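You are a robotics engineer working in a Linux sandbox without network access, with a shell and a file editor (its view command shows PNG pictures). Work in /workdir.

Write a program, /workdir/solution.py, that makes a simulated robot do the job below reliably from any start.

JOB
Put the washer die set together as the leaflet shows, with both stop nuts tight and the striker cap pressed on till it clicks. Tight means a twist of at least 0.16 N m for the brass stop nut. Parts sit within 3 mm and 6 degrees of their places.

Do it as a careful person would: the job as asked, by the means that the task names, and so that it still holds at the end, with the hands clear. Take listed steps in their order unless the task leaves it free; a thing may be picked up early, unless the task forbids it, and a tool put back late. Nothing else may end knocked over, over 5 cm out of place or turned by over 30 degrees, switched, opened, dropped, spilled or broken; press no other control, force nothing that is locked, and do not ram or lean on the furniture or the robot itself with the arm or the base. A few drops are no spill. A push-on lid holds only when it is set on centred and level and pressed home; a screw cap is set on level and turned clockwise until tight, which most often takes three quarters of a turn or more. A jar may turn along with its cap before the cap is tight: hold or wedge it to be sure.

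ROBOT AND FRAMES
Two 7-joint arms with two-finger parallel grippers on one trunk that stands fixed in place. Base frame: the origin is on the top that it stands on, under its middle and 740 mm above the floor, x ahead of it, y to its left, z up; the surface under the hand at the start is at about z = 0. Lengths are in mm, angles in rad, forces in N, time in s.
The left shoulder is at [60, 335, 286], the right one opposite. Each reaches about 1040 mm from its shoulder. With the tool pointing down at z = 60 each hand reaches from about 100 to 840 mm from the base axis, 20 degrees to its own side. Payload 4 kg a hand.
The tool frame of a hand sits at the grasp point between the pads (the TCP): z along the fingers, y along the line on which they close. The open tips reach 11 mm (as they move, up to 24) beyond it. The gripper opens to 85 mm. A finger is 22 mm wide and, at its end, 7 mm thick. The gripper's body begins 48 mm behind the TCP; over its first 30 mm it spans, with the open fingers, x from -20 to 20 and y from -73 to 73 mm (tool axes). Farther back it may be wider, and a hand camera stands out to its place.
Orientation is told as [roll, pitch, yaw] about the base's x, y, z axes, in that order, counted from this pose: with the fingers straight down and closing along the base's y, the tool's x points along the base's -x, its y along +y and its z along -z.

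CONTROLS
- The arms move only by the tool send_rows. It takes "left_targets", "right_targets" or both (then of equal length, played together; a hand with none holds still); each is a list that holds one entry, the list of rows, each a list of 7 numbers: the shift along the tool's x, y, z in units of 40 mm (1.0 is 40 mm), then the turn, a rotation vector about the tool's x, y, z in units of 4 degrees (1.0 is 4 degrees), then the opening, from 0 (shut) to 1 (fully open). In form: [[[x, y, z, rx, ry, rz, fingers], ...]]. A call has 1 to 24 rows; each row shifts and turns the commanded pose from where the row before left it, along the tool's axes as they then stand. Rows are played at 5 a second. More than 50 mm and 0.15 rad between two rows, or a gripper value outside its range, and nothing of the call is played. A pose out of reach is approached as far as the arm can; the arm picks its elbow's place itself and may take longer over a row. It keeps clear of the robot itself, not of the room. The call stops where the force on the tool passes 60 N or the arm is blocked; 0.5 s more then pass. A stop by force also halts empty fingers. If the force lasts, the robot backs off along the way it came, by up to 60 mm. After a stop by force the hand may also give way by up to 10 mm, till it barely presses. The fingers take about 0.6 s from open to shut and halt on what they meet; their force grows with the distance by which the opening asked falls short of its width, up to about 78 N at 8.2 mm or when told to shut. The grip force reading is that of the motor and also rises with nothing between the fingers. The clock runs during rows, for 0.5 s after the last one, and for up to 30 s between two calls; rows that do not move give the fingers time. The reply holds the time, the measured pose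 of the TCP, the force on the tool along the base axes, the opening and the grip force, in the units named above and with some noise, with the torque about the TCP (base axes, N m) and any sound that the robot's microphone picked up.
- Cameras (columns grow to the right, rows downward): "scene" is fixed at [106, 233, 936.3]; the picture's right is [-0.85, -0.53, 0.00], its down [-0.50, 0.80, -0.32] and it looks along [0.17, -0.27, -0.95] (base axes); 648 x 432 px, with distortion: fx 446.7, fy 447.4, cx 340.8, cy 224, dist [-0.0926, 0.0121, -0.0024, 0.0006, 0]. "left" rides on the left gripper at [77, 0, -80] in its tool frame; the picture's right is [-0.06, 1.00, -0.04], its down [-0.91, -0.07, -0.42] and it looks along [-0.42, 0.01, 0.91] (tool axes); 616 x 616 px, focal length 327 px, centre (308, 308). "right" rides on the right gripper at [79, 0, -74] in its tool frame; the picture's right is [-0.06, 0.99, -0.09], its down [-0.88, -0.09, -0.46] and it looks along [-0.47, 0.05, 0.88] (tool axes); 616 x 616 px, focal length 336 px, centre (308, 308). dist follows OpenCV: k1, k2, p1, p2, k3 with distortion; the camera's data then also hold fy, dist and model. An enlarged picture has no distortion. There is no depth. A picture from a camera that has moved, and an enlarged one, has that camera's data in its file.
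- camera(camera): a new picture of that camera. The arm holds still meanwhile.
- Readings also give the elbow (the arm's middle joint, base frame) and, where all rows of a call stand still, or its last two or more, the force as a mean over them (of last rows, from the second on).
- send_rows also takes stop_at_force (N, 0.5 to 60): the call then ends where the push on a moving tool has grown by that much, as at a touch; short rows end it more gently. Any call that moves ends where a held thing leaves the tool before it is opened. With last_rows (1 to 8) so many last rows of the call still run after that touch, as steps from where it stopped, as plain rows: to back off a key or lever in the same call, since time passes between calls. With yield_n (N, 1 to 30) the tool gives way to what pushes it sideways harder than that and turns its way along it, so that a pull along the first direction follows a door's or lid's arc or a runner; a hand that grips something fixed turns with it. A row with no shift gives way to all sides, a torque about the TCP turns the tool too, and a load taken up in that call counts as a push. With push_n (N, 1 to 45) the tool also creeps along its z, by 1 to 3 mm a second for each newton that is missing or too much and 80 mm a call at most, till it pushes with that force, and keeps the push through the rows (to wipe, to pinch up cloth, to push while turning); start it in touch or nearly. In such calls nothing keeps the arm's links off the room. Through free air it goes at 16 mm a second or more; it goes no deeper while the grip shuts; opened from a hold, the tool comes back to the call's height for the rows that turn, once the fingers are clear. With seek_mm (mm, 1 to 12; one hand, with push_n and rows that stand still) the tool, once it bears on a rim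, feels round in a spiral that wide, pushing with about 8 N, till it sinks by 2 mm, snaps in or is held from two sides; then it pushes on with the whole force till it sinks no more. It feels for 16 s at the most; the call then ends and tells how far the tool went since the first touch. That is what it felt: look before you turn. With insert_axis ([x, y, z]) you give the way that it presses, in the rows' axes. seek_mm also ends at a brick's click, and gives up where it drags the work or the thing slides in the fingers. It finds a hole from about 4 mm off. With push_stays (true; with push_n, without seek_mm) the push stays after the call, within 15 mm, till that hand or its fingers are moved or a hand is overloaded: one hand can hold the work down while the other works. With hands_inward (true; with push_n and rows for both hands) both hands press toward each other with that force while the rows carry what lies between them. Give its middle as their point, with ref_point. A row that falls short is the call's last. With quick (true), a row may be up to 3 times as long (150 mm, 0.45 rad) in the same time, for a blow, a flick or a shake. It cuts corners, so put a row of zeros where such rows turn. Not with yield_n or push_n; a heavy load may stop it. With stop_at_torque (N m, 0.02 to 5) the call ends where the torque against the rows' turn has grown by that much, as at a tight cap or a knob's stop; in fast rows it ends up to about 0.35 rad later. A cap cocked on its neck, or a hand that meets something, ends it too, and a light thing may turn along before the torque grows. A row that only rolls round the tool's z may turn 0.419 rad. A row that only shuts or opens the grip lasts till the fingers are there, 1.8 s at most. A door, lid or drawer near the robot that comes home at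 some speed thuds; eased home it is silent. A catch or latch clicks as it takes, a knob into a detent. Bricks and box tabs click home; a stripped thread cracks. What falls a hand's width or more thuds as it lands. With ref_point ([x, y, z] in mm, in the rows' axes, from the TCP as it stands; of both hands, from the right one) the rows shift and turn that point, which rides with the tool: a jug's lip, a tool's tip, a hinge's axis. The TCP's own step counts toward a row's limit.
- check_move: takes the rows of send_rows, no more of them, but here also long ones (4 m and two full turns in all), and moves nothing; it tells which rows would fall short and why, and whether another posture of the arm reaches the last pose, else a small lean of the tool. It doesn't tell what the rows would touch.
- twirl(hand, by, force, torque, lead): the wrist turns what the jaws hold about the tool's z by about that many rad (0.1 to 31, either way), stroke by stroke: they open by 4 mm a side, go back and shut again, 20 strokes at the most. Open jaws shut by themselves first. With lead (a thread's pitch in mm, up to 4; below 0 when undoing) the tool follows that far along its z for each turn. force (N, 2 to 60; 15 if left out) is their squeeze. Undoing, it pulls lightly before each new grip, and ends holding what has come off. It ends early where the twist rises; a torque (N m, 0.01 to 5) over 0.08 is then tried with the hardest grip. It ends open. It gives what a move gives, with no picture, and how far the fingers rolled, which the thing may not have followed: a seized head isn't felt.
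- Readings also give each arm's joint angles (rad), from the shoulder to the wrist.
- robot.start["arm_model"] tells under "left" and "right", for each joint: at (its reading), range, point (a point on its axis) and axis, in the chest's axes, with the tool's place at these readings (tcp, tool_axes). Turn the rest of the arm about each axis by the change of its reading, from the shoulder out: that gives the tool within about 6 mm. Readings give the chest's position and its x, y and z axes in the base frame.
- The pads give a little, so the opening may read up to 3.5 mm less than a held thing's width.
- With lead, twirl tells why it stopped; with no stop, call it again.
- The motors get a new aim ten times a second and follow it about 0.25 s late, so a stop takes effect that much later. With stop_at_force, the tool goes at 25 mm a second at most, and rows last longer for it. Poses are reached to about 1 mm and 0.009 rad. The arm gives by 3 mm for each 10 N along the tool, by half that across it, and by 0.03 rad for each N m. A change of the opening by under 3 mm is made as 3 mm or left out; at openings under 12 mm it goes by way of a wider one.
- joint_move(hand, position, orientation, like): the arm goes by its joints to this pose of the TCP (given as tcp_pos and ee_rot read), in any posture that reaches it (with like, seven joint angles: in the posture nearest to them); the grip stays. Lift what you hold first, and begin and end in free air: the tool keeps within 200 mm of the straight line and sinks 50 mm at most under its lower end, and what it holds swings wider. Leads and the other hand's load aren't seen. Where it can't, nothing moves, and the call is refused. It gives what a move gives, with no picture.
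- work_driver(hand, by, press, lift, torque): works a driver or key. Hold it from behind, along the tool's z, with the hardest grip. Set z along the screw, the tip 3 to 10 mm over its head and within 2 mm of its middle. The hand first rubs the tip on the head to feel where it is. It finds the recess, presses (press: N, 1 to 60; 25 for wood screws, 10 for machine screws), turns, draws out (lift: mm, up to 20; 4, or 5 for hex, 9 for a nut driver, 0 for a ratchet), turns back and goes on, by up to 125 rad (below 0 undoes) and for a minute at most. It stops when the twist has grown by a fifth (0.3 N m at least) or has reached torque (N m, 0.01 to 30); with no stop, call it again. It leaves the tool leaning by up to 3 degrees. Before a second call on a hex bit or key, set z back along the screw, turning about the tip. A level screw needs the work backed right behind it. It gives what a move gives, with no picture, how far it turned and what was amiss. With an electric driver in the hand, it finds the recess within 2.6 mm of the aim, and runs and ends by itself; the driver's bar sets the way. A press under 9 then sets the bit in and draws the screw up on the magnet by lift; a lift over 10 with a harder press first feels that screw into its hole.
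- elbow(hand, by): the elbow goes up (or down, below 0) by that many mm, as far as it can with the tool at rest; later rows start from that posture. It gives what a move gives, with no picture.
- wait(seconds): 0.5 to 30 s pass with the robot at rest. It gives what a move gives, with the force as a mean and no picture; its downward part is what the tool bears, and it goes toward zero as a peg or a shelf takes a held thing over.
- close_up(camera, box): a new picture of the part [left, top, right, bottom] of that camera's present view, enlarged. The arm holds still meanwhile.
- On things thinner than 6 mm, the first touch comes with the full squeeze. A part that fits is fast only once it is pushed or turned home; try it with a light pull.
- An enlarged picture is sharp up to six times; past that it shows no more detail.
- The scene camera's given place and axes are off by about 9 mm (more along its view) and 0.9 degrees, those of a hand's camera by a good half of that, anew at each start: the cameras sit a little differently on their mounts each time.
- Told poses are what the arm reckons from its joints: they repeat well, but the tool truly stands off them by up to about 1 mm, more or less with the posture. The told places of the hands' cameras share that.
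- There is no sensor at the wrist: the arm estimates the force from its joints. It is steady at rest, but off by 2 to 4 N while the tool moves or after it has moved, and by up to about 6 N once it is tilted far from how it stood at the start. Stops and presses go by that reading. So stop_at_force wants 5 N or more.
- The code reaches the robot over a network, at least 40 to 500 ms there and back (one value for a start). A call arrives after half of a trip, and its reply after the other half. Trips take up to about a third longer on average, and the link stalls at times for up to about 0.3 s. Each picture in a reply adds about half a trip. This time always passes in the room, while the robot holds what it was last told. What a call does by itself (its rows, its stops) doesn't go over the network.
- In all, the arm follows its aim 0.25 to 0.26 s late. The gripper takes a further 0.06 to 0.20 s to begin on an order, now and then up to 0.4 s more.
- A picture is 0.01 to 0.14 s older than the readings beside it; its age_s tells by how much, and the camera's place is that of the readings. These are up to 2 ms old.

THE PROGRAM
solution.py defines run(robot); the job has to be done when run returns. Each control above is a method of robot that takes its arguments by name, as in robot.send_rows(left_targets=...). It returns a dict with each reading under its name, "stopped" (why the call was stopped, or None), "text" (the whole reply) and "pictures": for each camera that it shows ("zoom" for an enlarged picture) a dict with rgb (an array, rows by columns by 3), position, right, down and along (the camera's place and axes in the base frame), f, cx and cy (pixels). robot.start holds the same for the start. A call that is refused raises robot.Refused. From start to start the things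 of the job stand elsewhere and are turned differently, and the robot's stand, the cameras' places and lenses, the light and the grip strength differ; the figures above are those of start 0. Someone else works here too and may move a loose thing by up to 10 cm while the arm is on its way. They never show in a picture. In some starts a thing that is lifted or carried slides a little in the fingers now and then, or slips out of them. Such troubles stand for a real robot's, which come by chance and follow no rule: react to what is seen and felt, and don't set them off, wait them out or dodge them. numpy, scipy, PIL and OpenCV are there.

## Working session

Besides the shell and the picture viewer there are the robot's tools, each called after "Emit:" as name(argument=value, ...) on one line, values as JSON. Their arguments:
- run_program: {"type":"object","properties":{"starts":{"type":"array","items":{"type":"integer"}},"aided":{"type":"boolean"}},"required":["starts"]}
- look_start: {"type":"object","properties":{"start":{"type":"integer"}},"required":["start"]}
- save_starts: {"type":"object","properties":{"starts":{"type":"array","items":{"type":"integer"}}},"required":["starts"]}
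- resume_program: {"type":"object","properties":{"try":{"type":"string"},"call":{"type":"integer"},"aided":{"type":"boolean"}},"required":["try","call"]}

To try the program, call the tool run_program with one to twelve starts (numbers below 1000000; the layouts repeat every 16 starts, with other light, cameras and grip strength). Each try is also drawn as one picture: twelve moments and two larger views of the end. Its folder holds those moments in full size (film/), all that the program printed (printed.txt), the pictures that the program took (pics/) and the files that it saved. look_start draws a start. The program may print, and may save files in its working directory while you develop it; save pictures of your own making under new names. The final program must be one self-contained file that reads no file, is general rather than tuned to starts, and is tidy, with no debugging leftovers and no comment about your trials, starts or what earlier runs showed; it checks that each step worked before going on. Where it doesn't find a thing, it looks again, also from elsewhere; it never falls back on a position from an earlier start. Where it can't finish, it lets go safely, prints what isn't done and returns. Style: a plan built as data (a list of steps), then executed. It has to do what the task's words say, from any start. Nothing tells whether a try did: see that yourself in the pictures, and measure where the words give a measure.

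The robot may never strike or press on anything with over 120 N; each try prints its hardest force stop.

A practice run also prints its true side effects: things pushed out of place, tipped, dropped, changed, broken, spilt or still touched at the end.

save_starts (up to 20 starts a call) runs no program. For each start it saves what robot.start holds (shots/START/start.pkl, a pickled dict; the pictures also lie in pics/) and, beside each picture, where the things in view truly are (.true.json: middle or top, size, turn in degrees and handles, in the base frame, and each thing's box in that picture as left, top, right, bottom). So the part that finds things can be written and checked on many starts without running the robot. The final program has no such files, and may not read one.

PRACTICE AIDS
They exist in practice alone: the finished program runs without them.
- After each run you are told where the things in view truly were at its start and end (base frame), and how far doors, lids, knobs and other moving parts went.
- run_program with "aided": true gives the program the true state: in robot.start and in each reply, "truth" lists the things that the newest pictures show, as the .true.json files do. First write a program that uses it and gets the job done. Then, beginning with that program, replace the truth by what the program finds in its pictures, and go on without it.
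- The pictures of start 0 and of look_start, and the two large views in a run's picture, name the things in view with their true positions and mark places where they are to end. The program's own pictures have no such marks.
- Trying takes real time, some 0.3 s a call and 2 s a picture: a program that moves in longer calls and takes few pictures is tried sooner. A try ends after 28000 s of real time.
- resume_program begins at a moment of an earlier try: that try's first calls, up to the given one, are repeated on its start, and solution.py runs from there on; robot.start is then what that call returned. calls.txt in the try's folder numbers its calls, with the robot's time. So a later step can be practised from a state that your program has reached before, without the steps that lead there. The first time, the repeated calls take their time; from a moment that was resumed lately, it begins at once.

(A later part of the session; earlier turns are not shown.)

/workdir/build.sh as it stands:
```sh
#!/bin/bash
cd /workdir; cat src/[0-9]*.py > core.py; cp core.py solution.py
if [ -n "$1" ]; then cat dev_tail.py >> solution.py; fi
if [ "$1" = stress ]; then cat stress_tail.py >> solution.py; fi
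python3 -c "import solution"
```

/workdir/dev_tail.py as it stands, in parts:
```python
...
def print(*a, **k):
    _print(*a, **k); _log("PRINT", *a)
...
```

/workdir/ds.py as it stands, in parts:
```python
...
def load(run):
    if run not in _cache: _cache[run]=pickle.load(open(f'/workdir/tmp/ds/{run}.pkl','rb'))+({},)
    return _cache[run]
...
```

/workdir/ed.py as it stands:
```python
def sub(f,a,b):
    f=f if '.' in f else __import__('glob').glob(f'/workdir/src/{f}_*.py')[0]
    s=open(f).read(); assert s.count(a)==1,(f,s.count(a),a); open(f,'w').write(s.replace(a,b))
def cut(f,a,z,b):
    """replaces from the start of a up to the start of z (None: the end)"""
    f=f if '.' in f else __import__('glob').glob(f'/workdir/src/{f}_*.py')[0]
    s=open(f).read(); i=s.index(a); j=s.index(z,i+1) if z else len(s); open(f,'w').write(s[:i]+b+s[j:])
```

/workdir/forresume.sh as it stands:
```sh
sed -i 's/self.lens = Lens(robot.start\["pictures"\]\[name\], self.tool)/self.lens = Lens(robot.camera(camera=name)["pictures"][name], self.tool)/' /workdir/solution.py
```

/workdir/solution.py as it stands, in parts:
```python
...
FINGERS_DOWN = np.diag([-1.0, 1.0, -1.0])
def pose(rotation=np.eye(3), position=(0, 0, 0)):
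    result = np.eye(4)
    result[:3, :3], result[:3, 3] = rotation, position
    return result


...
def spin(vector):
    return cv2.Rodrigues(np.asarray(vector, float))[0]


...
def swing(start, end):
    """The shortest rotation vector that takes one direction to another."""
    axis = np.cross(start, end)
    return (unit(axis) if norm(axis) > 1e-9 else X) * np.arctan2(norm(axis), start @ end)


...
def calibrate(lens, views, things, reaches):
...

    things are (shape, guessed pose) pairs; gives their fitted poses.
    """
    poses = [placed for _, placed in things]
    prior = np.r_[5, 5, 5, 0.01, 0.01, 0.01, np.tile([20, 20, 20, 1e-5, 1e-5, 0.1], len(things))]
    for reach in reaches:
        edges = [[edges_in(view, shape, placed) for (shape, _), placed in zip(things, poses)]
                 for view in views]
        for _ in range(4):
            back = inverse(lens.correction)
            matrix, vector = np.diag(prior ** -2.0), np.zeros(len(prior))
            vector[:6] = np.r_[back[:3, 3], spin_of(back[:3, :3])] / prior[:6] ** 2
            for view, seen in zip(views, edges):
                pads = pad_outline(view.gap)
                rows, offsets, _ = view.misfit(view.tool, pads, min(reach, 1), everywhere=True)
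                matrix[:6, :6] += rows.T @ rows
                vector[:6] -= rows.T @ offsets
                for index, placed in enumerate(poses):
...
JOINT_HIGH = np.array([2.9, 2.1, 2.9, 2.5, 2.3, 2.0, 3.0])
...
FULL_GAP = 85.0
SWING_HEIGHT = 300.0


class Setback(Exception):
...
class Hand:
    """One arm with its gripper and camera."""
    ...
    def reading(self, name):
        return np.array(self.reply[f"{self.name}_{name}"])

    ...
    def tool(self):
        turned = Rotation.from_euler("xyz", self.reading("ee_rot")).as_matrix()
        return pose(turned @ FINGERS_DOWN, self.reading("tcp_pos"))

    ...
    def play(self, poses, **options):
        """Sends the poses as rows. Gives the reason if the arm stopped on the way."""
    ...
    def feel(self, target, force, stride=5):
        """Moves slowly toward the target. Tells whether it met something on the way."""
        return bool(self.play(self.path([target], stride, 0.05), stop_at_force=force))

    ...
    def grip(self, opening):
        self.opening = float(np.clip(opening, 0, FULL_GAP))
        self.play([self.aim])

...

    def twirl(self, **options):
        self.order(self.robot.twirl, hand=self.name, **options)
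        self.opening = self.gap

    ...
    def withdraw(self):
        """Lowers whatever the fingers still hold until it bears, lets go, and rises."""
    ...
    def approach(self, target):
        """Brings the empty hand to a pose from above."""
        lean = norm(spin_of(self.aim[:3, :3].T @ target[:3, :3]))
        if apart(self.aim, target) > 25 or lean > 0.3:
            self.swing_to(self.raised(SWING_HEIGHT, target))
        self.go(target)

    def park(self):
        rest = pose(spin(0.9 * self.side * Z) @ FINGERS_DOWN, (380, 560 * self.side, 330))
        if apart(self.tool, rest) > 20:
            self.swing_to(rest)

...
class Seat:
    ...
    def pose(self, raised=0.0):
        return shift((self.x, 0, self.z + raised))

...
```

```bash
cd /workdir && grep -n "did not get round" -B22 -A6 runs/024_start116/log.txt | cut -c1-300 | head -60; grep -n "not to be seen" -B12 -A3 runs/024_start116/log.txt | cut -c1-260 | head -24
```

```text
288-[395 1367s]   fit#148 ranked LEAFLET q0.11 [225.4 -39.3  -2. ] t59.7 y-83.1 moved [0.  5.5 1.1]
289-[395 1367s]   fit#149 ranked LEAFLET q0.09 [224.2 -31.6  -1.2] t59.7 y-83.1 moved [ 1.3 -1.7  1.9]
290-[395 1367s]   fit#150 ranked LEAFLET q0.06 [221.1  -6.7  -1.9] t59.7 y-83.3 moved [0.7 0.6 1.3]
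291-[395 1367s]   sightings striker cap ['0.48 [395 249]', '0.10 [577 681]', '0.02 [550 642]', '0.02 [ 767 -159]', '0.01 [670 351]']
292-[395 1367s]   sightings stop nut ['0.37 [ 371 -259]', '0.08 [680 418]', '0.07 [666 506]', '0.05 [689 326]', '0.05 [685 375]']
293-[395 1367s]   sightings blanking punch ['0.26 [435 167]', '0.07 [112 306]', '0.07 [667 495]', '0.06 [  98 -373]', '0.05 [750 578]']
294-[400 1409s] inspect striker cap merit 0.73 [395.8 248.6  21.6] t0.0 y-75.3 from [395.3 249.   22.9] cpu 2.6
295-[405 1422s] inspect stop nut merit 0.55 [ 370.4 -258.2   12.1] t89.9 y-141.0 from [ 371.2 -259.4    7.6] cpu 2.7
296-[410 1434s] inspect blanking punch merit 0.57 [427.7 159.2  46.5] t0.0 y72.7 from [435.4 167.6  49. ] cpu 3.7
297-[410 1434s] survey cap[395 248  21] nut[ 370 -258   12] punch[427 159  46] cpu 49.1
298-[415 1448s] inspect stop nut merit 0.53 [ 370.4 -258.    12.3] t89.9 y-141.2 from [ 370.4 -258.2   12.1] cpu 2.7
299-[415 1448s] plan_move stop nut none cpu 0.3
300-[415 1448s] plan_move stop nut right cost 6.1 open 48 grasp z17.0 pitch 60; tool [ 359.8 -244.8   26.6] t150.1 y128.8 -> [ 423.4 -351.    23.5] t120.0 y90.0 cpu 1.9
301-[417 1462s]    send_rows right {} pos [ 345.5 -226.6   65.7] F [-0.1, 1.9, 0.0] gap 48.2 | None | stops so far: 1, the hardest at 69 N
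302-[418 1462s]   fit#155 take NUT q0.54 [ 369.3 -257.4   12.8] t90.1 y148.0 moved [-1.1  0.6  0.5]
303-[419 1463s]    send_rows right {} pos [ 350.3 -233.3   52.5] F [-0.8, 3.1, 1.0] gap 48.2 | None | stops so far: 1, the hardest at 69 N
304-[420 1466s]    send_rows right {'stop_at_force': 10} pos [ 359.6 -244.5   26.5] F [0.4, 1.4, 1.8] gap 48.2 | None | stops so far: 1, the hardest at 69 N
305-[421 1468s]    send_rows right {} pos [ 359.6 -244.5   26.4] F [0.5, 1.4, 1.9] gap 29.9 | None | stops so far: 1, the hardest at 69 N
306-[422 1470s]    send_rows right {} pos [ 360.  -244.7   56.4] F [-0.8, 2.1, 0.3] gap 29.9 | None | stops so far: 1, the hardest at 69 N
307-[423 1470s]    check_move right hand would fall short: row 5, 6, 7, 8, 9 (row 5: joint 6, 7 at its end (1 is at the shoulder); short by 17.0 mm and 0.716 rad; another posture of the arm reaches the last pose)
308-[424 1472s]    send_rows right {} pos [ 359.4 -245.5  300.2] F [-0.4, 2.4, -0.5] gap 29.9 | None | stops so far: 1, the hardest at 69 N
309-[425 1476s]    joint_move right {'hand': 'right', 'position': [423.42648041229927, -350.9729100924098, 300.0], 'orientation': [-4.440892098500626e-16, 1.0471975511965974, -1.5707963267948966], 'like': [-1.1061652333890342, 0.6238382258220553, -0.677013390261922, 1.6906835104226257, -0.5409695864
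310:[425 1476s] PRINT set the second stop nut on its stud: the right arm did not get round
311-[426 1477s]    send_rows left {} pos [379.5 560.1 329.8] F [-0.5, 1.0, -0.4] gap 85.3 | None | stops so far: 1, the hardest at 69 N
312-[427 1479s]    send_rows right {} pos [ 294.3 -292.   300.5] F [-0.7, -0.3, -0.1] gap 21.6 | None | stops so far: 1, the hardest at 69 N
313-[428 1480s]    send_rows right {} pos [ 294.4 -291.8  300.4] F [-0.8, -0.1, 0.2] gap 85.3 | None | stops so far: 1, the hardest at 69 N
314-[438 1503s]   fit#156 ranked GROUP q0.43 [401.3  39.    9.5] t0.0 y-135.4 moved [-0.1  0.  -0. ]
315-[438 1503s]   fit#157 ranked GROUP q0.43 [401.3  39.    9.5] t0.0 y-135.4 moved [-0.1  0.  -0. ]
316-[438 1503s]   fit#158 ranked GROUP q0.43 [401.3  39.    9.5] t0.0 y-135.4 moved [-0.1  0.  -0. ]
115-[228 692s]    send_rows right {'stop_at_force': 10} pos [442.4  70.3 142.5] F [1.2, -1.5, -0.1] gap 40.7 | None | stops so far: 1, the hardest at 69 N
116-[229 757s]    twirl right {'hand': 'right', 'by': 31, 'force': 20, 'torque': 0.16, 'lead': 1.25} pos [445.2  78.9 134.1] F [2.8, 0.5, 0.1] gap 44.6 | None | stops so far: 1, the hardest at 69 N / fingers rolled: 10.751 / strokes: 6
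117-[230 758s]    send_rows right {'stop_at_force': 10} pos [445.4  74.8 143. ] F [1.0, 0.5, 0.3] gap 44.6 | None | stops so far: 1, the hardest at 69 N
118-[231 819s]    twirl right {'hand': 'right', 'by': 31, 'force': 20, 'torque': 0.16, 'lead': 1.25} pos [445.6  79.1 141. ] F [1.8, -1.6, 1.3] gap 43.9 | None | stops so far: 1, the hardest at 69 N / fingers rolled: 13.963 / strokes: 5
119-[232 820s]    send_rows right {'stop_at_force': 10} pos [446.2  74.5 139.7] F [1.7, 1.6, 0.8] gap 43.9 | None | stops so far: 1, the hardest at 69 N
120-[233 858s]    twirl right {'hand': 'right', 'by': 31, 'force': 20, 'torque': 0.16, 'lead': 1.25} pos [445.7  79.4 140.3] F [1.5, -1.5, -0.1] gap 43.9 | the twist at the wrist rose to the torque asked for | stops so far: 1, the hardest at 69 N / fingers rol
121-[234 859s]    send_rows right {} pos [445.7  79.4 140.3] F [1.6, -1.1, 0.4] gap 29.2 | None | stops so far: 1, the hardest at 69 N
122-[235 862s]    send_rows right {'stop_at_torque': 0.4} pos [445.7  79.4 140.3] F [-0.3, 0.0, -0.1] gap 28.8 | stopped in row 8 (right hand): the torque grew by the amount asked; the commanded pose is now the measured one | stops so far: 1, the hardest at 69
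123-[236 863s]    send_rows right {'stop_at_torque': 0.4} pos [445.7  79.4 140.3] F [-0.9, 0.2, -0.4] gap 28.8 | stopped in row 3 (right hand): the torque grew by the amount asked; the commanded pose is now the measured one | stops so far: 1, the hardest at 69
124-[237 864s]    send_rows right {} pos [445.7  79.3 140.2] F [-0.8, 0.4, -0.3] gap 43.9 | None | stops so far: 1, the hardest at 69 N
125-[238 866s]    send_rows right {} pos [445.7  79.2 185.6] F [0.4, 0.5, -0.5] gap 43.9 | None | stops so far: 1, the hardest at 69 N
126-[239 866s]   fit#61 check_seat NUT q0.59 [446.6  78.8 121. ] t1.2 y-132.5 moved [1.1 4.  2. ]
127:[239 866s] PRINT screw the first stop nut tight: the stop nut is not to be seen in its seat
128-[240 868s]    send_rows left {} pos [380.3 560.2 329.7] F [0.3, 0.0, 0.7] gap 85.3 | None | stops so far: 1, the hardest at 69 N
129-[241 870s]    send_rows right {} pos [445.6  79.2 300. ] F [0.8, 0.1, 0.5] gap 43.9 | None | stops so far: 1, the hardest at 69 N
130-[242 871s]    send_rows right {} pos [445.8  79.2 299.5] F [0.9, 0.0, 0.7] gap 85.3 | None | stops so far: 1, the hardest at 69 N
```

```bash
cd /workdir && sed -n 88,116p runs/024_start116/log.txt | sed "s/{'hand'.*lead': 1.25}//; s/; the commanded pose is now the measured one//g; s/stops so far: 1, the hardest at 69 N//; s/  */ /g" | cut -c1-330; sed -n 309p runs/024_start116/log.txt | cut -c300-
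```

```text
[174 487s] fit#50 check_seat SPRING q0.56 [365. -12.9 64.2] t0.6 y-132.2 moved [ 0.2 -0.5 0.7]
[179 495s] inspect punch plate merit 0.74 [265.8 37.7 17.3] t0.0 y-83.0 from [265.7 37. 17.2] cpu 8.6
[179 495s] plan_move punch plate left cost 1.2 open 66 grasp z16.3 pitch 0; tool [265.8 37.7 33.6] t180.0 y-83.0 -> [405.1 32.1 117.9] t180.0 y47.8 cpu 0.1
[182 513s] fit#52 take PLATE q0.83 [266.7 37.6 16.9] t0.5 y97.1 moved [ 1. -0.1 -0.3]
[184 517s] send_rows left {'stop_at_force': 10} pos [267. 38.4 34.1] F [0.5, 0.1, 0.7] gap 66.2 | None | 
[189 526s] fit#53 follow_shoe GROUP q0.44 [404. 31.6 9.5] t0.0 y-132.3 moved [-1.2 -0.5 -0. ]
[190 526s] fit#54 look_at PLATE q0.71 [342.2 89.8 146.3] t1.6 y-131.9 moved [ 0.9 0.6 -3.5]
[192 534s] send_rows left {'stop_at_force': 12} pos [402.8 29.7 123.5] F [0.4, 1.4, 6.8] gap 47.9 | None | 
[192 534s] lower punch plate short 1.9 drift [-0.8 0. -3.8] t1.7 y0.1 cpu 0.0
[196 538s] fit#55 check_seat PLATE q0.67 [403.8 31.4 100.8] t0.2 y-132.2 moved [-0.1 -0.2 -0.7]
[202 560s] inspect stop nut merit 0.58 [ 338. -167.5 18.4] t0.0 y-27.8 from [ 338.7 -166.9 17. ] cpu 2.4
[202 560s] plan_move stop nut right cost 1.3 open 48 grasp z19.5 pitch 0; tool [ 338. -167.5 37.9] t180.0 y152.2 -> [444.4 75.9 138.5] t180.0 y48.5 cpu 0.1
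[205 567s] fit#57 take NUT q0.67 [ 337.4 -167.3 19.3] t0.5 y-27.8 moved [-0.6 0.2 1. ]
[207 572s] send_rows right {'stop_at_force': 10} pos [ 338.6 -167.9 37.8] F [0.3, 0.6, 0.3] gap 48.2 | None | 
[212 580s] fit#58 follow_shoe GROUP q0.54 [405. 30.5 9.5] t0.0 y-132.5 moved [ 1.1 -1.1 -0. ]
[213 580s] fit#59 look_at NUT q0.62 [445.3 78. 160.5] t1.3 y-131.5 moved [1.1 1.9 1.1]
[215 585s] send_rows right {'stop_at_force': 12} pos [444.7 73.8 145.6] F [1.5, 1.1, 2.0] gap 29.2 | stopped in row 10 (right hand): the force on the tool changed by as much as was asked; the commanded pose now lies on the row's line, as far along as the tool got | 
[215 585s] lower stop nut short 8.2 drift [-1.8 0.1 1.2] t1.0 y-0.0 cpu 0.0
[218 588s] fit#60 check_seat NUT q0.66 [445.5 75. 127.1] t0.2 y-132.5 moved [0. 0.2 0. ]
[220 592s] send_rows right {'stop_at_force': 10} pos [444.9 75.1 146.2] F [-0.1, 0.7, 2.2] gap 47.9 | None | 
[221 656s] twirl right pos [423.5 78.1 132.2] F [0.4, 0.6, 0.8] gap 41.0 | the force on the tool passed its limit at 69 N (the readings are from after the stop) | / fingers rolled: 5.917 / strokes: 9
[222 658s] send_rows right {} pos [424.6 77. 135.3] F [0.3, -4.8, 7.1] gap 28.8 | None | 
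[223 666s] send_rows right {'stop_at_torque': 0.4} pos [423. 80.9 135. ] F [-0.8, 0.8, 8.9] gap 28.8 | None | 
[224 673s] send_rows right {'stop_at_torque': 0.4} pos [422.5 84.6 134.6] F [1.6, 7.7, 6.7] gap 28.8 | None | 
[225 682s] send_rows right {'stop_at_torque': 0.4} pos [424.2 85.5 134.4] F [7.0, 12.2, 1.3] gap 28.8 | None | 
[226 689s] send_rows right {'stop_at_torque': 0.4} pos [426.5 83.3 134.2] F [8.8, 9.7, 3.2] gap 28.4 | None | 
[227 690s] send_rows right {} pos [426.5 83.4 134.1] F [0.1, 0.5, -0.1] gap 40.7 | None | 
[228 692s] send_rows right {'stop_at_force': 10} pos [442.4 70.3 142.5] F [1.2, -1.5, -0.1] gap 40.7 | None | 
[229 757s] twirl right pos [445.2 78.9 134.1] F [2.8, 0.5, 0.1] gap 44.6 | None | / fingers rolled: 10.751 / strokes: 6
11, 1.4869624199872986, 2.1991220927045076]} pos [ 293.2 -291.   253.8] F [-0.1, 0.4, 1.9] gap 18.7 | stopped (right hand): the held thing left the tool; the commanded pose is now the measured one | heard: thud / stops so far: 1, the hardest at 69 N
```

```bash
cd /workdir && cat > tmp/x.py <<'E'
import pickle,numpy as np,glob
np.set_printoptions(precision=2,suppress=True,linewidth=200)
st,L=pickle.load(open('runs/024_start116/rec.pkl','rb')); L=[x for x in L if not isinstance(x[2],str)]
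for i in list(range(207,234)):
    n,k,r=L[i]
    if 'right_joint angles' in r: print(i+1,n,np.array(r['right_joint angles']),r['right_tcp_pos'],r['right_ee_rot'],r['right_elbow'],r['time_s'])
print(L[220][2]['text'][:1500])
for d in sorted(glob.glob('runs/024_*')):
    st,L=pickle.load(open(d+'/rec.pkl','rb')); L=[x for x in L if not isinstance(x[2],str)]
    for i,(n,k,r) in enumerate(L):
        if n=='twirl':
            h=k['hand']; p=L[i-1][2]
            print(d[-3:],h,np.array(p[h+'_joint angles']),'->',np.array(r[h+'_joint angles'])[[0,2,4,6]],'d',np.subtract(r[h+'_tcp_pos'],p[h+'_tcp_pos']),r['fingers rolled'],r['strokes'],round(r['time_s']-p['time_s']))
E
python3 - < tmp/x.py
```

```text
208 send_rows [-0.1   0.78 -0.91  2.24  1.09  0.68  1.04] [338.8, -167.9, 37.9] [-0.002, -0.005, -0.485] [350.1, -368.0, 589.0] 573.1
209 send_rows [-0.17  0.72 -1.    2.21  0.97  0.75  1.14] [337.9, -168.0, 68.5] [-0.002, -0.005, -0.485] [329.0, -384.0, 605.0] 574.8
211 send_rows [ 0.51  0.77 -0.6   1.27  0.43  1.22 -0.27] [444.1, 76.0, 178.9] [0.0, 0.007, -2.295] [316.1, -194.9, 590.9] 579.7
214 send_rows [ 0.5   0.8  -0.59  1.28  0.43  1.2  -0.26] [444.1, 73.3, 158.0] [-0.012, -0.012, -2.295] [325.0, -192.2, 581.8] 582.0
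215 send_rows [ 0.51  0.81 -0.58  1.29  0.43  1.17 -0.27] [444.7, 73.8, 145.6] [-0.009, -0.012, -2.295] [328.1, -187.9, 578.0] 584.8
216 send_rows [ 0.51  0.81 -0.58  1.29  0.43  1.17 -0.27] [444.7, 73.8, 145.5] [-0.009, -0.012, -2.297] [328.1, -187.9, 578.0] 586.1
217 send_rows [ 0.51  0.77 -0.59  1.23  0.41  1.28 -0.24] [445.1, 73.9, 190.5] [-0.009, -0.01, -2.297] [315.9, -195.0, 592.1] 587.8
219 send_rows [ 0.52  0.76 -0.59  1.23  0.41  1.27 -0.24] [445.3, 74.5, 191.5] [0.002, -0.004, -2.288] [313.9, -194.0, 593.0] 589.4
220 send_rows [ 0.52  0.81 -0.56  1.3   0.43  1.16 -0.26] [444.9, 75.1, 146.2] [0.002, -0.005, -2.288] [325.0, -185.9, 580.0] 591.9
221 twirl [ 1.43  1.14  1.42  1.33 -1.05  1.58  0.45] [423.5, 78.1, 132.2] [0.036, -0.065, -2.55] [124.2, 50.0, 456.1] 656.5
222 send_rows [ 1.43  1.14  1.42  1.32 -1.05  1.58  0.44] [424.6, 77.0, 135.3] [0.04, -0.061, -2.555] [123.0, 49.0, 457.2] 658.4
223 send_rows [ 1.44  1.16  1.47  1.33 -1.09  1.61  0.13] [423.0, 80.9, 135.0] [0.051, -0.042, -2.878] [120.0, 54.0, 448.1] 666.3
224 send_rows [ 1.45  1.18  1.51  1.33 -1.13  1.64 -0.18] [422.5, 84.6, 134.6] [0.051, -0.023, 3.081] [119.0, 58.0, 439.1] 673.4
225 send_rows [ 1.45  1.21  1.54  1.33 -1.17  1.66 -0.51] [424.2, 85.5, 134.4] [0.051, 0.0, 2.747] [118.9, 61.0, 430.0] 681.7
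226 send_rows [ 1.45  1.23  1.58  1.33 -1.19  1.69 -0.82] [426.5, 83.3, 134.2] [0.051, 0.016, 2.417] [120.9, 64.0, 420.9] 688.8
227 send_rows [ 1.45  1.23  1.58  1.33 -1.19  1.68 -0.82] [426.5, 83.4, 134.1] [0.049, 0.016, 2.417] [121.0, 64.0, 421.9] 690.5
228 send_rows [ 1.42  1.21  1.58  1.35 -1.19  1.66 -0.8 ] [442.4, 70.3, 142.5] [0.025, 0.018, 2.394] [130.1, 59.0, 429.9] 692.2
229 twirl [ 1.13  0.81  0.6   1.31 -0.46  1.18 -1.68] [445.2, 78.9, 134.1] [0.021, 0.012, 1.948] [198.9, -54.0, 571.9] 757.0
230 send_rows [ 1.13  0.78  0.61  1.34 -0.45  1.15 -1.67] [445.4, 74.8, 143.0] [-0.003, 0.001, 1.946] [192.9, -62.0, 582.1] 758.3
231 twirl [ 1.17  0.81  0.69  1.33 -0.52  1.19 -3.04] [445.6, 79.1, 141.0] [0.0, 0.005, 0.543] [186.9, -49.1, 572.0] 818.6
232 send_rows [ 1.19  0.81  0.72  1.35 -0.55  1.18 -3.01] [446.2, 74.5, 139.7] [0.002, -0.003, 0.543] [181.9, -46.9, 573.2] 819.5
233 twirl [ 0.87  0.75  0.1   1.3  -0.07  1.11 -0.98] [445.7, 79.4, 140.3] [0.014, 0.002, 2.925] [247.9, -113.9, 593.9] 858.0
234 send_rows [ 0.87  0.75  0.1   1.3  -0.07  1.11 -0.98] [445.7, 79.4, 140.3] [0.014, 0.002, 2.925] [247.9, -113.9, 593.9] 859.2
time_s: 656.5
left_tcp_pos: [380.5, 559.9, 329.9]
left_ee_rot: [0.0, 0.004, 0.899]
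left_ft_force: [0.1, -0.2, 0.8]
left_wrist_torque: [-0.04, -0.04, -0.02]
left_finger_gap: 66.2
left_finger_force: 0.1
left_joint angles: [-1.463, 0.478, -1.299, 1.524, 0.457, 1.491, 2.4]
left_elbow: [69.9, 518.0, 661.9]
right_tcp_pos: [423.5, 78.1, 132.2]
right_ee_rot: [0.036, -0.065, -2.55]
right_ft_force: [0.4, 0.6, 0.8]
right_wrist_torque: [-0.23, 0.19, 0.01]
right_finger_gap: 41.0
right_finger_force: 0.1
right_joint angles: [1.433, 1.14, 1.421, 1.326, -1.054, 1.583, 0.445]
right_elbow: [124.2, 50.0, 456.1]
chest position: [-0.1, -0.0, 285.8]
chest axes: [[1.0, 0.0001, 0.0], [-0.0001, 1.0, 0.0], [0.0, 0.0, 1.0]]
stops so far: 1, the hardest at 69 N
stopped: the force on the tool passed its limit at 69 N (the readings are from after the stop); the commanded pose is now the measured one
fingers rolled: 5.917
strokes: 9
109 right [ 0.48  0.67 -0.64  1.62  0.45  1.    0.24] -> [ 1.39  0.84 -0.6  -3.05] d [-0.6  0.4 -4.1] 16.755 6 64
109 right [ 1.41  0.69  0.85  1.67 -0.58  1.06 -3.07] -> [ 1.42  0.87 -0.6  -3.05] d [-0.4  0.3 -2.3] 12.566 5 60
109 right [ 1.43  0.72  0.9   1.67 -0.62  1.07 -3.04] -> [ 1.03  0.22 -0.14 -1.2 ] d [-0.5 -0.2 -2.1] 7.871 5 52
109 right [ 0.01  0.65 -1.06  1.92  0.68  0.99  0.11] -> [ 1.55  1.34 -0.83 -3.06] d [-0.7 -0.6 -5.3] 17.279 6 68
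109 right [ 1.56  0.76  1.38  1.99 -0.85  1.15 -3.04] -> [ 1.55  1.32 -0.82 -3.06] d [-0.2  0.  -3.4] 12.566 5 60
109 right [ 1.56  0.74  1.34  2.   -0.83  1.1  -3.06] -> [ 1.05  0.45 -0.24 -0.85] d [-0.1  0.3 -2.2] 7.418 5 52
111 right [ 0.98  0.87 -0.26  1.06  0.21  1.24  0.88] -> [ 1.34  0.54 -0.41 -2.95] d [-0.7  0.4 -1.7] 16.755 6 63
111 right [ 1.33  0.88  0.53  1.1  -0.42  1.26 -2.94] -> [ 1.31  0.48 -0.38 -2.8 ] d [ 0.2  0.5 -1.9] 15.533 6 72
111 right [ 1.3   0.88  0.47  1.09 -0.38  1.25 -2.8 ] -> [ 1.09 -0.01  0.   -0.95] d [-1.9  0.7 -0.6] 5.184 4 39
111 left [-0.17  1.05 -1.59  1.92  1.06  1.41  1.42] -> [-0.17 -1.46  1.    3.06] d [-1.1  0.2 -3.3] 14.137 6 60
111 left [-0.17  0.95 -1.48  1.92  1.    1.3   3.06] -> [-0.15 -1.32  0.89  3.  ] d [ 0.  -1.2 -2.7] 12.392 5 59
111 left [-0.15  0.84 -1.34  1.93  0.91  1.17  2.99] -> [ 0.18 -0.65  0.38  0.84] d [ 0.3  0.5 -2.1] 10.559 6 66
112 right [ 0.42  0.69 -0.8   1.66  0.56  1.04  0.29] -> [ 1.44  0.86 -0.59 -3.06] d [ 0.1 -0.2 -2.4] 16.93 6 65
112 right [ 1.47  0.67  0.89  1.7  -0.59  1.06 -3.06] -> [ 1.47  0.89 -0.6  -3.06] d [-0.4 -0.3 -3.7] 15.708 6 74
112 right [ 1.49  0.69  0.92  1.71 -0.61  1.06 -3.04] -> [ 1.01  0.15 -0.1  -0.96] d [ 0.2  0.3 -1.1] 4.712 4 38
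112 right [-0.03  0.68 -1.11  1.9   0.72  1.03  0.34] -> [ 1.48  1.23 -0.75 -3.06] d [ 0.5 -0.9 -3. ] 17.453 6 67
112 right [ 1.51  0.69  1.26  1.96 -0.76  1.08 -3.06] -> [ 1.48  1.23 -0.75 -3.06] d [ 1.6 -0.1 -0.2] 12.566 5 60
112 right [ 1.5   0.69  1.25  1.96 -0.76  1.07 -3.06] -> [ 0.94  0.33 -0.17 -0.65] d [-0.5  0.2 -0.5] 7.4 5 51
113 right [ 0.36  1.14 -1.42  1.39  1.12  1.51 -0.03] -> [ 1.32  0.71 -0.53 -3.05] d [-0.3  1.7 -2. ] 16.755 6 65
113 right [ 1.34  0.76  0.72  1.44 -0.52  1.13 -3.06] -> [ 1.35  0.73 -0.53 -3.07] d [-0.6  0.3 -1.4] 15.708 6 73
113 right [ 1.36  0.78  0.76  1.44 -0.56  1.14 -3.04] -> [ 1.02  0.13 -0.09 -1.11] d [-1.1  0.3 -2.1] 4.712 4 38
113 left [ 0.39  0.65 -0.7   1.68  0.48  0.99  2.3 ] -> [ 0.22 -1.09  0.8   2.92] d [-0.5  0.2 -2.7] 13.439 5 59
113 left [ 0.21  0.82 -1.09  1.68  0.8   1.15  2.92] -> [ 0.22 -1.1   0.83  2.89] d [-0.1 -0.4 -4.8] 15.708 6 72
113 left [ 0.2   0.84 -1.12  1.68  0.82  1.16  2.9 ] -> [ 0.45 -0.59  0.41  1.11] d [ 0.8  0.8 -2.7] 7.871 5 52
114 right [ 0.36  0.95 -1.19  1.51  0.9   1.3  -0.01] -> [ 1.4   0.76 -0.53 -3.06] d [-0.1  0.4 -4.2] 16.755 6 65
114 right [ 1.42  0.72  0.79  1.57 -0.56  1.09 -3.03] -> [ 1.41  0.77 -0.53 -3.06] d [ 0.   0.3 -2.4] 12.566 5 59
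114 right [ 1.42  0.72  0.79  1.57 -0.56  1.08 -3.04] -> [ 0.99  0.07 -0.05 -1.  ] d [-0.3 -0.4 -1.5] 7.854 5 52
114 left [ 0.19  1.04 -1.41  1.62  1.05  1.41  1.62] -> [ 0.24 -1.19  0.87  2.97] d [-0.5 -0.5 -2.4] 13.788 5 60
114 left [ 0.24  0.9  -1.19  1.63  0.88  1.24  2.96] -> [ 0.26 -1.14  0.85  2.99] d [ 0.1  0.  -2.7] 12.566 5 60
114 left [ 0.25  0.88 -1.15  1.63  0.85  1.21  2.99] -> [ 0.53 -0.52  0.35  0.9 ] d [ 0.3 -1.1 -1.2] 10.996 6 65
115 left [-0.    0.59 -0.72  1.79  0.47  0.95 -2.48] -> [-0.23 -1.19  0.83  2.63] d [-0.4  0.  -4.2] 17.977 6 66
115 left [-0.22  0.81 -1.18  1.79  0.83  1.15  2.62] -> [-0.22 -1.17  0.83  2.98] d [ 0.1 -0.3 -1.9] 16.057 6 72
115 left [-0.21  0.82 -1.18  1.79  0.83  1.15  2.98] -> [ 0.2  -0.4   0.25  0.56] d [ 0.1  0.3 -0.9] 3.159 4 36
115 right [ 0.39  0.7  -0.6   1.52  0.42  1.06  0.5 ] -> [ 1.23  0.81 -0.56 -3.06] d [ 0.3 -0.9 -3.1] 16.93 6 65
115 right [ 1.23  0.73  0.83  1.56 -0.57  1.11 -3.05] -> [ 1.22  0.79 -0.55 -3.06] d [ 0.1 -1.4 -2.5] 15.708 6 73
115 right [ 1.22  0.73  0.82  1.57 -0.58  1.1  -3.04] -> [ 0.81  0.11 -0.09 -0.91] d [-0.3 -1.2 -1.2] 4.73 4 38
116 right [ 0.52  0.81 -0.56  1.3   0.43  1.16 -0.26] -> [ 1.43  1.42 -1.05  0.45] d [-21.4   3.  -14. ] 5.917 9 65
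116 right [ 1.42  1.21  1.58  1.35 -1.19  1.66 -0.8 ] -> [ 1.13  0.6  -0.46 -1.68] d [ 2.8  8.6 -8.4] 10.751 6 65
116 right [ 1.13  0.78  0.61  1.34 -0.45  1.15 -1.67] -> [ 1.17  0.69 -0.52 -3.04] d [ 0.2  4.3 -2. ] 13.963 5 60
116 right [ 1.19  0.81  0.72  1.35 -0.55  1.18 -3.01] -> [ 0.87  0.1  -0.07 -0.98] d [-0.5  4.9  0.6] 4.712 4 38
116 left [ 0.13  0.63 -0.69  1.7   0.47  0.98 -1.8 ] -> [ 0.14 -0.68  0.46 -1.8 ] d [ 0.  -0.6  0.1] 0.0 2 11
116 right [ 0.21  0.73 -1.01  1.74  0.7   1.07 -0.67] -> [ 1.48  1.03 -0.67 -3.06] d [-1.   0.1 -2. ] 16.232 6 69
116 right [ 1.48  0.68  1.03  1.79 -0.67  1.06 -3.07] -> [ 1.49  1.03 -0.67 -3.07] d [-0.7 -0.9 -2.4] 12.566 5 59
116 right [ 1.48  0.69  1.05  1.8  -0.69  1.07 -3.04] -> [ 1.12  0.43 -0.29 -1.55] d [-0.3 -0.7 -1.3] 8.308 5 55
121 right [ 0.44  0.65 -0.7   1.71  0.5   0.97  0.54] -> [ 1.55  1.08 -0.75 -3.06] d [ 0.5  0.  -3.3] 17.279 6 66
121 right [ 1.56  0.76  1.1   1.76 -0.75  1.12 -3.06] -> [ 1.54  1.07 -0.75 -3.06] d [ 0.2 -0.1 -2.2] 12.566 5 59
121 right [ 1.56  0.76  1.1   1.76 -0.76  1.11 -3.06] -> [ 1.07  0.26 -0.16 -0.74] d [ 0.6 -0.4 -1.2] 7.418 5 51
121 right [-0.03  0.67 -1.02  1.89  0.7   0.99  0.55] -> [ 1.44  1.23 -0.77 -3.06] d [ 0.1 -0.8 -3.5] 17.628 6 67
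121 right [ 1.43  0.73  1.25  1.94 -0.8   1.09 -3.03] -> [ 1.42  1.22 -0.78 -3.06] d [ 0.4 -0.3 -2.6] 12.566 5 59
121 right [ 1.43  0.73  1.25  1.94 -0.8   1.09 -3.04] -> [ 0.82  0.25 -0.16 -0.44] d [ 0.3 -0.7 -0.6] 6.946 5 50
123 right [ 0.2   0.77 -0.96  1.66  0.69  1.09  0.02] -> [ 1.41  1.08 -0.76 -3.05] d [ 0.2  0.  -4.5] 13.788 5 61
123 right [ 1.43  0.78  1.11  1.71 -0.76  1.15 -3.06] -> [ 1.42  1.1  -0.76 -3.06] d [ 1.2  0.2 -1.6] 15.708 6 77
123 right [ 1.43  0.8   1.13  1.72 -0.78  1.15 -3.04] -> [ 0.99  0.33 -0.22 -1.05] d [-0.3  0.7 -2.6] 7.871 5 54
123 right [-0.15  0.66 -1.06  1.93  0.7   0.98  0.17] -> [ 1.35  1.22 -0.76 -3.06] d [ 0.4 -1.4 -4.4] 17.279 6 71
123 right [ 1.37  0.69  1.24  1.99 -0.77  1.04 -3.06] -> [ 1.34  1.2  -0.76 -3.05] d [-0.3 -0.9 -1.9] 12.566 5 60
123 right [ 1.37  0.69  1.24  1.99 -0.77  1.04 -3.06] -> [ 0.81  0.33 -0.17 -0.69] d [ 0.5 -1.3 -1.6] 7.418 5 54
123 right [ 1.01  0.46  0.62  1.98 -0.36  0.81 -1.66] -> [ 1.01  0.62 -0.37 -1.68] d [-0.1 -0.6  0.1] 0.017 2 12
```

```bash
cd /workdir; sed -n 219,222p runs/024_start116/calls.txt | cut -c1-150; cat > tmp/x.py <<'E'
from ed import *
cut('4','''    def twirl(self, **options):''','''        for _ in range(4):
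            if stops < 2''','''    def roll_back(self, angle):
        """Rolls the wrist anticlockwise by an angle, or as much as leaves room for a stroke."""
        roll, most = self.side * self.reading("joint angles")[6], JOINT_HIGH[6] - 0.3
        angle = np.clip(roll - angle, -most, most - STROKE) - roll
        turns = np.linspace(0, angle, int(abs(angle) / 0.3) + 2)[1:]
        self.play([self.aim @ pose(spin(turn * Z)) for turn in turns])

    def twirl(self, **options):
        """One clockwise stroke, and back. Gives how far it went, and whether it was stopped."""
        self.order(self.robot.twirl, hand=self.name, by=STROKE, **options)
        self.opening, rolled, stopped = self.gap, self.reply["fingers rolled"], self.reply["stopped"]
        self.roll_back(rolled)
        return rolled, bool(stopped)

    def tighten(self, opening, torque):
        """Grips, and rolls slowly clockwise. Tells whether the torque stopped it twice running."""
        stops, clear = 0, self.opening
        self.grip(opening)
''')
sub('4','''SWING_HEIGHT = 300.0
''','''SWING_HEIGHT = 300.0
STROKE = 2.8            # of the wrist on a nut; a longer one swings the elbow toward the trunk
''')
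E
python3 - < tmp/x.py && ./build.sh && bash forresume.sh && cat >> solution.py <<'E'

def run(robot):
    np.set_printoptions(precision=2,suppress=True,linewidth=200)
    hand=Hand(robot,'right'); top=hand.tool[:3,3].copy(); raised=8
    hand.roll_back(STROKE/2)
    old=hand.order
    def order(c,aim=None,**k):
        old(c,aim,**k); print('tw' if 'by' in k else '  ',hand.reply['time_s'],hand.reading('joint angles'),hand.tool[:3,3]-top,hand.gap,hand.reply.get('fingers rolled'),hand.reply.get('strokes'),(hand.reply['stopped'] or '')[:40])
    hand.order=order
    for _ in range(20):
        upright = spin(swing(hand.aim[:3, 2], -Z)) @ hand.aim[:3, :3]
        hand.feel(pose(upright, top+(raised-8)*Z), 10)
        rolled,stopped=hand.twirl(force=20,torque=0.08,lead=1.25)
        raised=max(0,raised-rolled*1.25/2/np.pi)
        if stopped and hand.tighten(21,0.4): break
E
```

```text
219 589.4 s send_rows
220 591.9 s send_rows
221 656.5 s twirl
222 658.4 s send_rows
```

Emit:
resume_program(try="024_start116", call=220)

```text
start 116: the program ran to its end; ended at 790 s after 48 calls; force stops 0; side effects: the hand isn't clear of die set nut; picture: runs/025_start116/film.png
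truly, at the start (base frame, mm): die shoe middle [404.0, 30.0, 68.0], turned -133.0 degrees; die ring middle [461.0, -162.0, 21.0], turned -153.0 degrees; yellow stripper bridge middle [322.0, 197.0, 22.0], turned -121.0 degrees; blue die spring middle [141.0, 243.0, 12.0], turned -80.0 degrees; blue die spring middle [186.0, 357.0, 12.0], turned -170.0 degrees; punch plate middle [266.0, 36.0, 18.0], turned 97.0 degrees; blanking punch middle [429.0, 159.0, 46.0], turned 48.0 degrees; red striker cap middle [397.0, 248.0, 21.0], turned -102.0 degrees; brass stop nut middle [337.0, -168.0, 19.0], turned 45.0 degrees; brass stop nut middle [266.0, -186.0, 19.0], turned 174.0 degrees; washer die set leaflet middle [608.0, 77.0, 130.0], turned -83.0 degrees; washer die set kit board middle [346.0, 46.0, 16.0], turned -83.0 degrees
truly, at the end (base frame, mm): die shoe middle [404.0, 30.0, 68.0], turned -132.0 degrees; die ring middle [404.0, 31.0, 35.0], turned -130.0 degrees; yellow stripper bridge middle [404.0, 31.0, 46.0], turned -133.0 degrees; blue die spring middle [444.0, 74.0, 64.0], turned 94.0 degrees; blue die spring middle [364.0, -14.0, 64.0], turned 109.0 degrees; punch plate middle [404.0, 31.0, 102.0], turned -132.0 degrees; blanking punch middle [429.0, 159.0, 46.0], turned 48.0 degrees; red striker cap middle [397.0, 248.0, 21.0], turned -102.0 degrees; brass stop nut middle [444.0, 75.0, 119.0], turned -59.0 degrees; brass stop nut middle [266.0, -186.0, 19.0], turned 174.0 degrees; washer die set leaflet middle [608.0, 77.0, 130.0], turned -83.0 degrees; washer die set kit board middle [346.0, 46.0, 16.0], turned -83.0 degrees
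.36  0.94 -0.98  1.3   0.78  1.29  0.88] [-0.4  0.3 -3.1] 44.6 None None 
tw 683.0 [ 0.79  0.73 -0.03  1.33  0.02  1.08 -1.41] [ 1.5 -1.4 -3.9] 44.3 2.793 2 
   686.1 [ 0.31  1.   -1.1   1.31  0.88  1.34  0.82] [ 0.9 -1.4 -3. ] 44.3 None None 
   687.0 [ 0.33  1.   -1.1   1.29  0.88  1.35  0.82] [-0.3  0.6 -3.9] 44.3 None None 
tw 696.0 [ 0.76  0.74 -0.08  1.32  0.06  1.09 -1.44] [ 0.5 -1.3 -4.6] 43.9 2.793 2 
   699.1 [ 0.29  1.07 -1.23  1.3   0.99  1.42  0.75] [ 0.8 -1.6 -4.4] 43.9 None None 
   700.0 [ 0.29  1.07 -1.23  1.29  0.98  1.42  0.75] [ 0.2  0.3 -4. ] 43.9 None None 
tw 709.0 [ 0.71  0.74 -0.17  1.33  0.13  1.08 -1.5 ] [ 0.7 -1.  -4.4] 44.6 2.793 2 
   712.1 [ 0.26  1.14 -1.36  1.3   1.1   1.5   0.69] [ 1.1 -0.8 -4. ] 44.6 None None 
   712.9 [ 0.27  1.14 -1.36  1.31  1.1   1.49  0.69] [-0.5 -0.1 -5.3] 44.6 None None 
tw 722.0 [ 0.69  0.75 -0.22  1.32  0.17  1.09 -1.53] [ 0.9 -1.1 -5.4] 44.3 2.793 2 
   725.2 [ 0.31  1.   -1.1   1.31  0.89  1.34  0.79] [ 0.4 -1.5 -5.5] 44.3 None None 
   726.1 [ 0.32  1.   -1.1   1.31  0.89  1.34  0.79] [ 0.4  0.3 -5.7] 44.3 None None 
tw 735.1 [ 0.76  0.74 -0.08  1.33  0.06  1.08 -1.46] [ 0.5 -0.9 -5.9] 44.3 2.793 2 
   738.2 [ 0.29  1.07 -1.23  1.31  0.99  1.41  0.73] [ 0.1 -1.  -6. ] 44.3 None None 
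   739.1 [ 0.29  1.07 -1.23  1.3   0.99  1.41  0.73] [-0.2 -0.1 -6.3] 44.3 None None 
tw 748.2 [ 0.73  0.74 -0.15  1.33  0.12  1.07 -1.51] [ 0.2 -1.  -7.3] 44.6 2.793 2 
   751.2 [ 0.27  1.14 -1.36  1.3   1.1   1.5   0.67] [ 0.6 -1.3 -7. ] 44.6 None None 
   752.1 [ 0.28  1.14 -1.35  1.3   1.1   1.5   0.67] [ 0.3  0.3 -6. ] 44.6 None None 
tw 761.4 [ 0.69  0.75 -0.21  1.32  0.17  1.09 -1.55] [ 1.1 -1.  -6.5] 44.3 2.793 2 
   764.5 [ 0.31  1.   -1.1   1.31  0.89  1.34  0.77] [ 1.1 -1.1 -6.9] 44.3 None None 
   765.4 [ 0.32  1.   -1.1   1.31  0.88  1.34  0.76] [-0.3 -0.2 -7.3] 44.3 None None 
tw 779.2 [ 0.35  0.95 -0.99  1.31  0.79  1.28  0.54] [ 0.  -0.6 -7. ] 43.6 0.733 2 the twist at the wrist rose to the torqu
   780.7 [ 0.3   1.03 -1.16  1.31  0.94  1.36  1.19] [ 0.1 -0.9 -7.1] 43.6 None None 
   781.9 [ 0.3   1.03 -1.16  1.31  0.94  1.36  1.19] [ 0.2 -0.6 -7. ] 29.2 None None 
   787.7 [ 0.31  1.   -1.1   1.31  0.88  1.33  0.93] [ 0.1 -0.7 -7.1] 29.2 None None stopped in row 24 (right hand): the torq
   788.9 [ 0.31  1.   -1.1   1.31  0.88  1.33  0.93] [ 0.1 -0.7 -7.1] 29.2 None None stopped in row 3 (right hand): the torqu
   790.1 [ 0.31  1.   -1.1   1.31  0.88  1.33  0.93] [ 0.1 -0.7 -7.1] 43.9 None None
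```

```bash
cd /workdir && ./build.sh && bash forresume.sh && cat >> solution.py <<'E'

def run(robot):
    np.set_printoptions(precision=2,suppress=True,linewidth=200)
    hand=Hand(robot,'right'); top=hand.tool[:3,3].copy(); raised=8
    hand.withdraw(); hand.park(); hand=Hand(robot,'left'); hand.opening=48
    hand.approach(pose(spin(2.0*Z)@FINGERS_DOWN,top+45*Z))
    hand.roll_back(STROKE/2)
    for _ in range(20):
        upright = spin(swing(hand.aim[:3, 2], -Z)) @ hand.aim[:3, :3]
        hand.feel(pose(upright, top+(raised-8)*Z), 10)
        rolled,stopped=hand.twirl(force=20,torque=0.08,lead=1.25)
        print(hand.reading('joint angles'),hand.tool[:3,3]-top,rolled,hand.reading('elbow'))
        raised=max(0,raised-rolled*1.25/2/np.pi)
        if stopped and hand.tighten(21,0.4): break
E
```

```text
(no output)
```

Emit:
resume_program(try="024_start116", call=220)

```text
start 116: the program ran to its end; ended at 816 s after 55 calls; force stops 0; side effects: the hand isn't clear of die set nut; picture: runs/026_start116/film.png
truly, at the start (base frame, mm): die shoe middle [404.0, 30.0, 68.0], turned -133.0 degrees; die ring middle [461.0, -162.0, 21.0], turned -153.0 degrees; yellow stripper bridge middle [322.0, 197.0, 22.0], turned -121.0 degrees; blue die spring middle [141.0, 243.0, 12.0], turned -80.0 degrees; blue die spring middle [186.0, 357.0, 12.0], turned -170.0 degrees; punch plate middle [266.0, 36.0, 18.0], turned 97.0 degrees; blanking punch middle [429.0, 159.0, 46.0], turned 48.0 degrees; red striker cap middle [397.0, 248.0, 21.0], turned -102.0 degrees; brass stop nut middle [337.0, -168.0, 19.0], turned 45.0 degrees; brass stop nut middle [266.0, -186.0, 19.0], turned 174.0 degrees; washer die set leaflet middle [608.0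, 77.0, 130.0], turned -83.0 degrees; washer die set kit board middle [346.0, 46.0, 16.0], turned -83.0 degrees
truly, at the end (base frame, mm): die shoe middle [404.0, 30.0, 68.0], turned -132.0 degrees; yellow stripper bridge middle [404.0, 31.0, 46.0], turned -132.0 degrees; punch plate middle [404.0, 31.0, 102.0], turned -132.0 degrees; red striker cap middle [397.0, 248.0, 21.0], turned -102.0 degrees; brass stop nut middle [266.0, -186.0, 19.0], turned 174.0 degrees; washer die set leaflet middle [608.0, 77.0, 130.0], turned -83.0 degrees; washer die set kit board middle [346.0, 46.0, 16.0], turned -83.0 degrees
[ 1.26  0.76  1.12  1.73 -0.74  1.14 -0.16] [-1.1  0.  -0.5] 2.793 [157.9  54.1 587.8]
[ 1.27  0.77  1.15  1.73 -0.77  1.17 -0.13] [-1.6 -0.4 -0.8] 2.793 [157.8  48.  583. ]
[ 1.22  0.72  1.04  1.73 -0.69  1.11 -0.19] [-2.2 -0.7 -1.8] 2.793 [164.2  67.8 598. ]
[ 1.23  0.72  1.05  1.73 -0.7   1.11 -0.19] [-1.6 -0.9 -2. ] 2.793 [163.  67. 597.]
[ 1.22  0.72  1.05  1.73 -0.7   1.1  -0.18] [-1.1 -0.1 -2.5] 2.793 [163.9  66.9 598. ]
[ 1.22  0.72  1.04  1.74 -0.7   1.1  -0.17] [-1.5 -1.  -3.4] 2.793 [164.   67.1 597. ]
[ 1.23  0.73  1.05  1.72 -0.69  1.12 -0.17] [-1.2 -0.4 -3.2] 2.793 [164.9  64.  595. ]
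[ 1.24  0.74  1.08  1.74 -0.72  1.12 -0.14] [-1.8 -0.7 -4.1] 2.793 [162.1  60.1 591.9]
[ 1.26  0.76  1.12  1.74 -0.76  1.14 -0.1 ] [-1.6 -1.  -4.7] 2.793 [159.9  52.  585.9]
[ 1.21  0.72  1.02  1.73 -0.68  1.1  -0.16] [-1.7 -0.5 -5.5] 2.793 [166.9  70.1 599. ]
[ 1.21  0.72  1.03  1.73 -0.69  1.1  -0.14] [-1.1  0.  -5.5] 2.793 [167.1  67.9 598.2]
[ 1.23  0.74  1.06  1.74 -0.72  1.1  -0.11] [-1.  -0.7 -5.9] 2.793 [164.1  63.  594. ]
[ 1.25  0.76  1.1   1.74 -0.75  1.13 -0.08] [-1.2 -0.3 -7.6] 2.793 [162.   54.  586.1]
[ 1.27  0.8   1.17  1.74 -0.8   1.16 -0.52] [-1.4 -0.1 -7.6] 0.733 [157.9  41.  576.2]
```

```bash
cd /workdir && ./build.sh && bash forresume.sh && cat >> solution.py <<'E'

def run(robot):
    np.set_printoptions(precision=2,suppress=True,linewidth=200)
    hand=Hand(robot,'right'); top=hand.tool[:3,3].copy(); raised=8
    hand.withdraw(); hand.park(); hand=Hand(robot,'left'); hand.opening=48
    def say(w): 
        with open('out.txt','a') as f: print(w,hand.reply['time_s'],hand.reading('joint angles'),hand.reading('ee_rot')[2],file=f)
    for yaw in 2.0,5.0:
      hand.approach(pose(spin(yaw*Z)@FINGERS_DOWN,top+45*Z)); say('app')
      hand.roll_back(STROKE/2 if yaw==2 else 0); say('back')
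      for _ in range(2 if yaw==2 else 9):
        upright = spin(swing(hand.aim[:3, 2], -Z)) @ hand.aim[:3, :3]
        hand.feel(pose(upright, top+(raised-8)*Z), 10)
        hand.order(robot.twirl,hand='left',by=STROKE,force=20,torque=0.08,lead=1.25); hand.opening=hand.gap; say('tw')
        hand.roll_back(STROKE); say('  ')
        raised=max(0,raised-STROKE*1.25/2/np.pi)
      hand.withdraw(); hand.opening=48
E
```

```text
(no output)
```

Emit:
resume_program(try="024_start116", call=220)

```text
start 116: the program ran to its end; ended at 778 s after 48 calls; force stops 0; side effects: none; picture: runs/027_start116/film.png
truly, at the start (base frame, mm): die shoe middle [404.0, 30.0, 68.0], turned -133.0 degrees; die ring middle [461.0, -162.0, 21.0], turned -153.0 degrees; yellow stripper bridge middle [322.0, 197.0, 22.0], turned -121.0 degrees; blue die spring middle [141.0, 243.0, 12.0], turned -80.0 degrees; blue die spring middle [186.0, 357.0, 12.0], turned -170.0 degrees; punch plate middle [266.0, 36.0, 18.0], turned 97.0 degrees; blanking punch middle [429.0, 159.0, 46.0], turned 48.0 degrees; red striker cap middle [397.0, 248.0, 21.0], turned -102.0 degrees; brass stop nut middle [337.0, -168.0, 19.0], turned 45.0 degrees; brass stop nut middle [266.0, -186.0, 19.0], turned 174.0 degrees; washer die set leaflet middle [608.0, 77.0, 130.0], turned -83.0 degrees; washer die set kit board middle [346.0, 46.0, 16.0], turned -83.0 degrees
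truly, at the end (base frame, mm): die shoe middle [404.0, 30.0, 68.0], turned -132.0 degrees; yellow stripper bridge middle [404.0, 31.0, 46.0], turned -133.0 degrees; punch plate middle [404.0, 31.0, 102.0], turned -132.0 degrees; red striker cap middle [397.0, 248.0, 21.0], turned -102.0 degrees; brass stop nut middle [445.0, 75.0, 120.0], turned -25.0 degrees; brass stop nut middle [266.0, -186.0, 19.0], turned 174.0 degrees; washer die set leaflet middle [608.0, 77.0, 130.0], turned -83.0 degrees; washer die set kit board middle [346.0, 46.0, 16.0], turned -83.0 degrees
```

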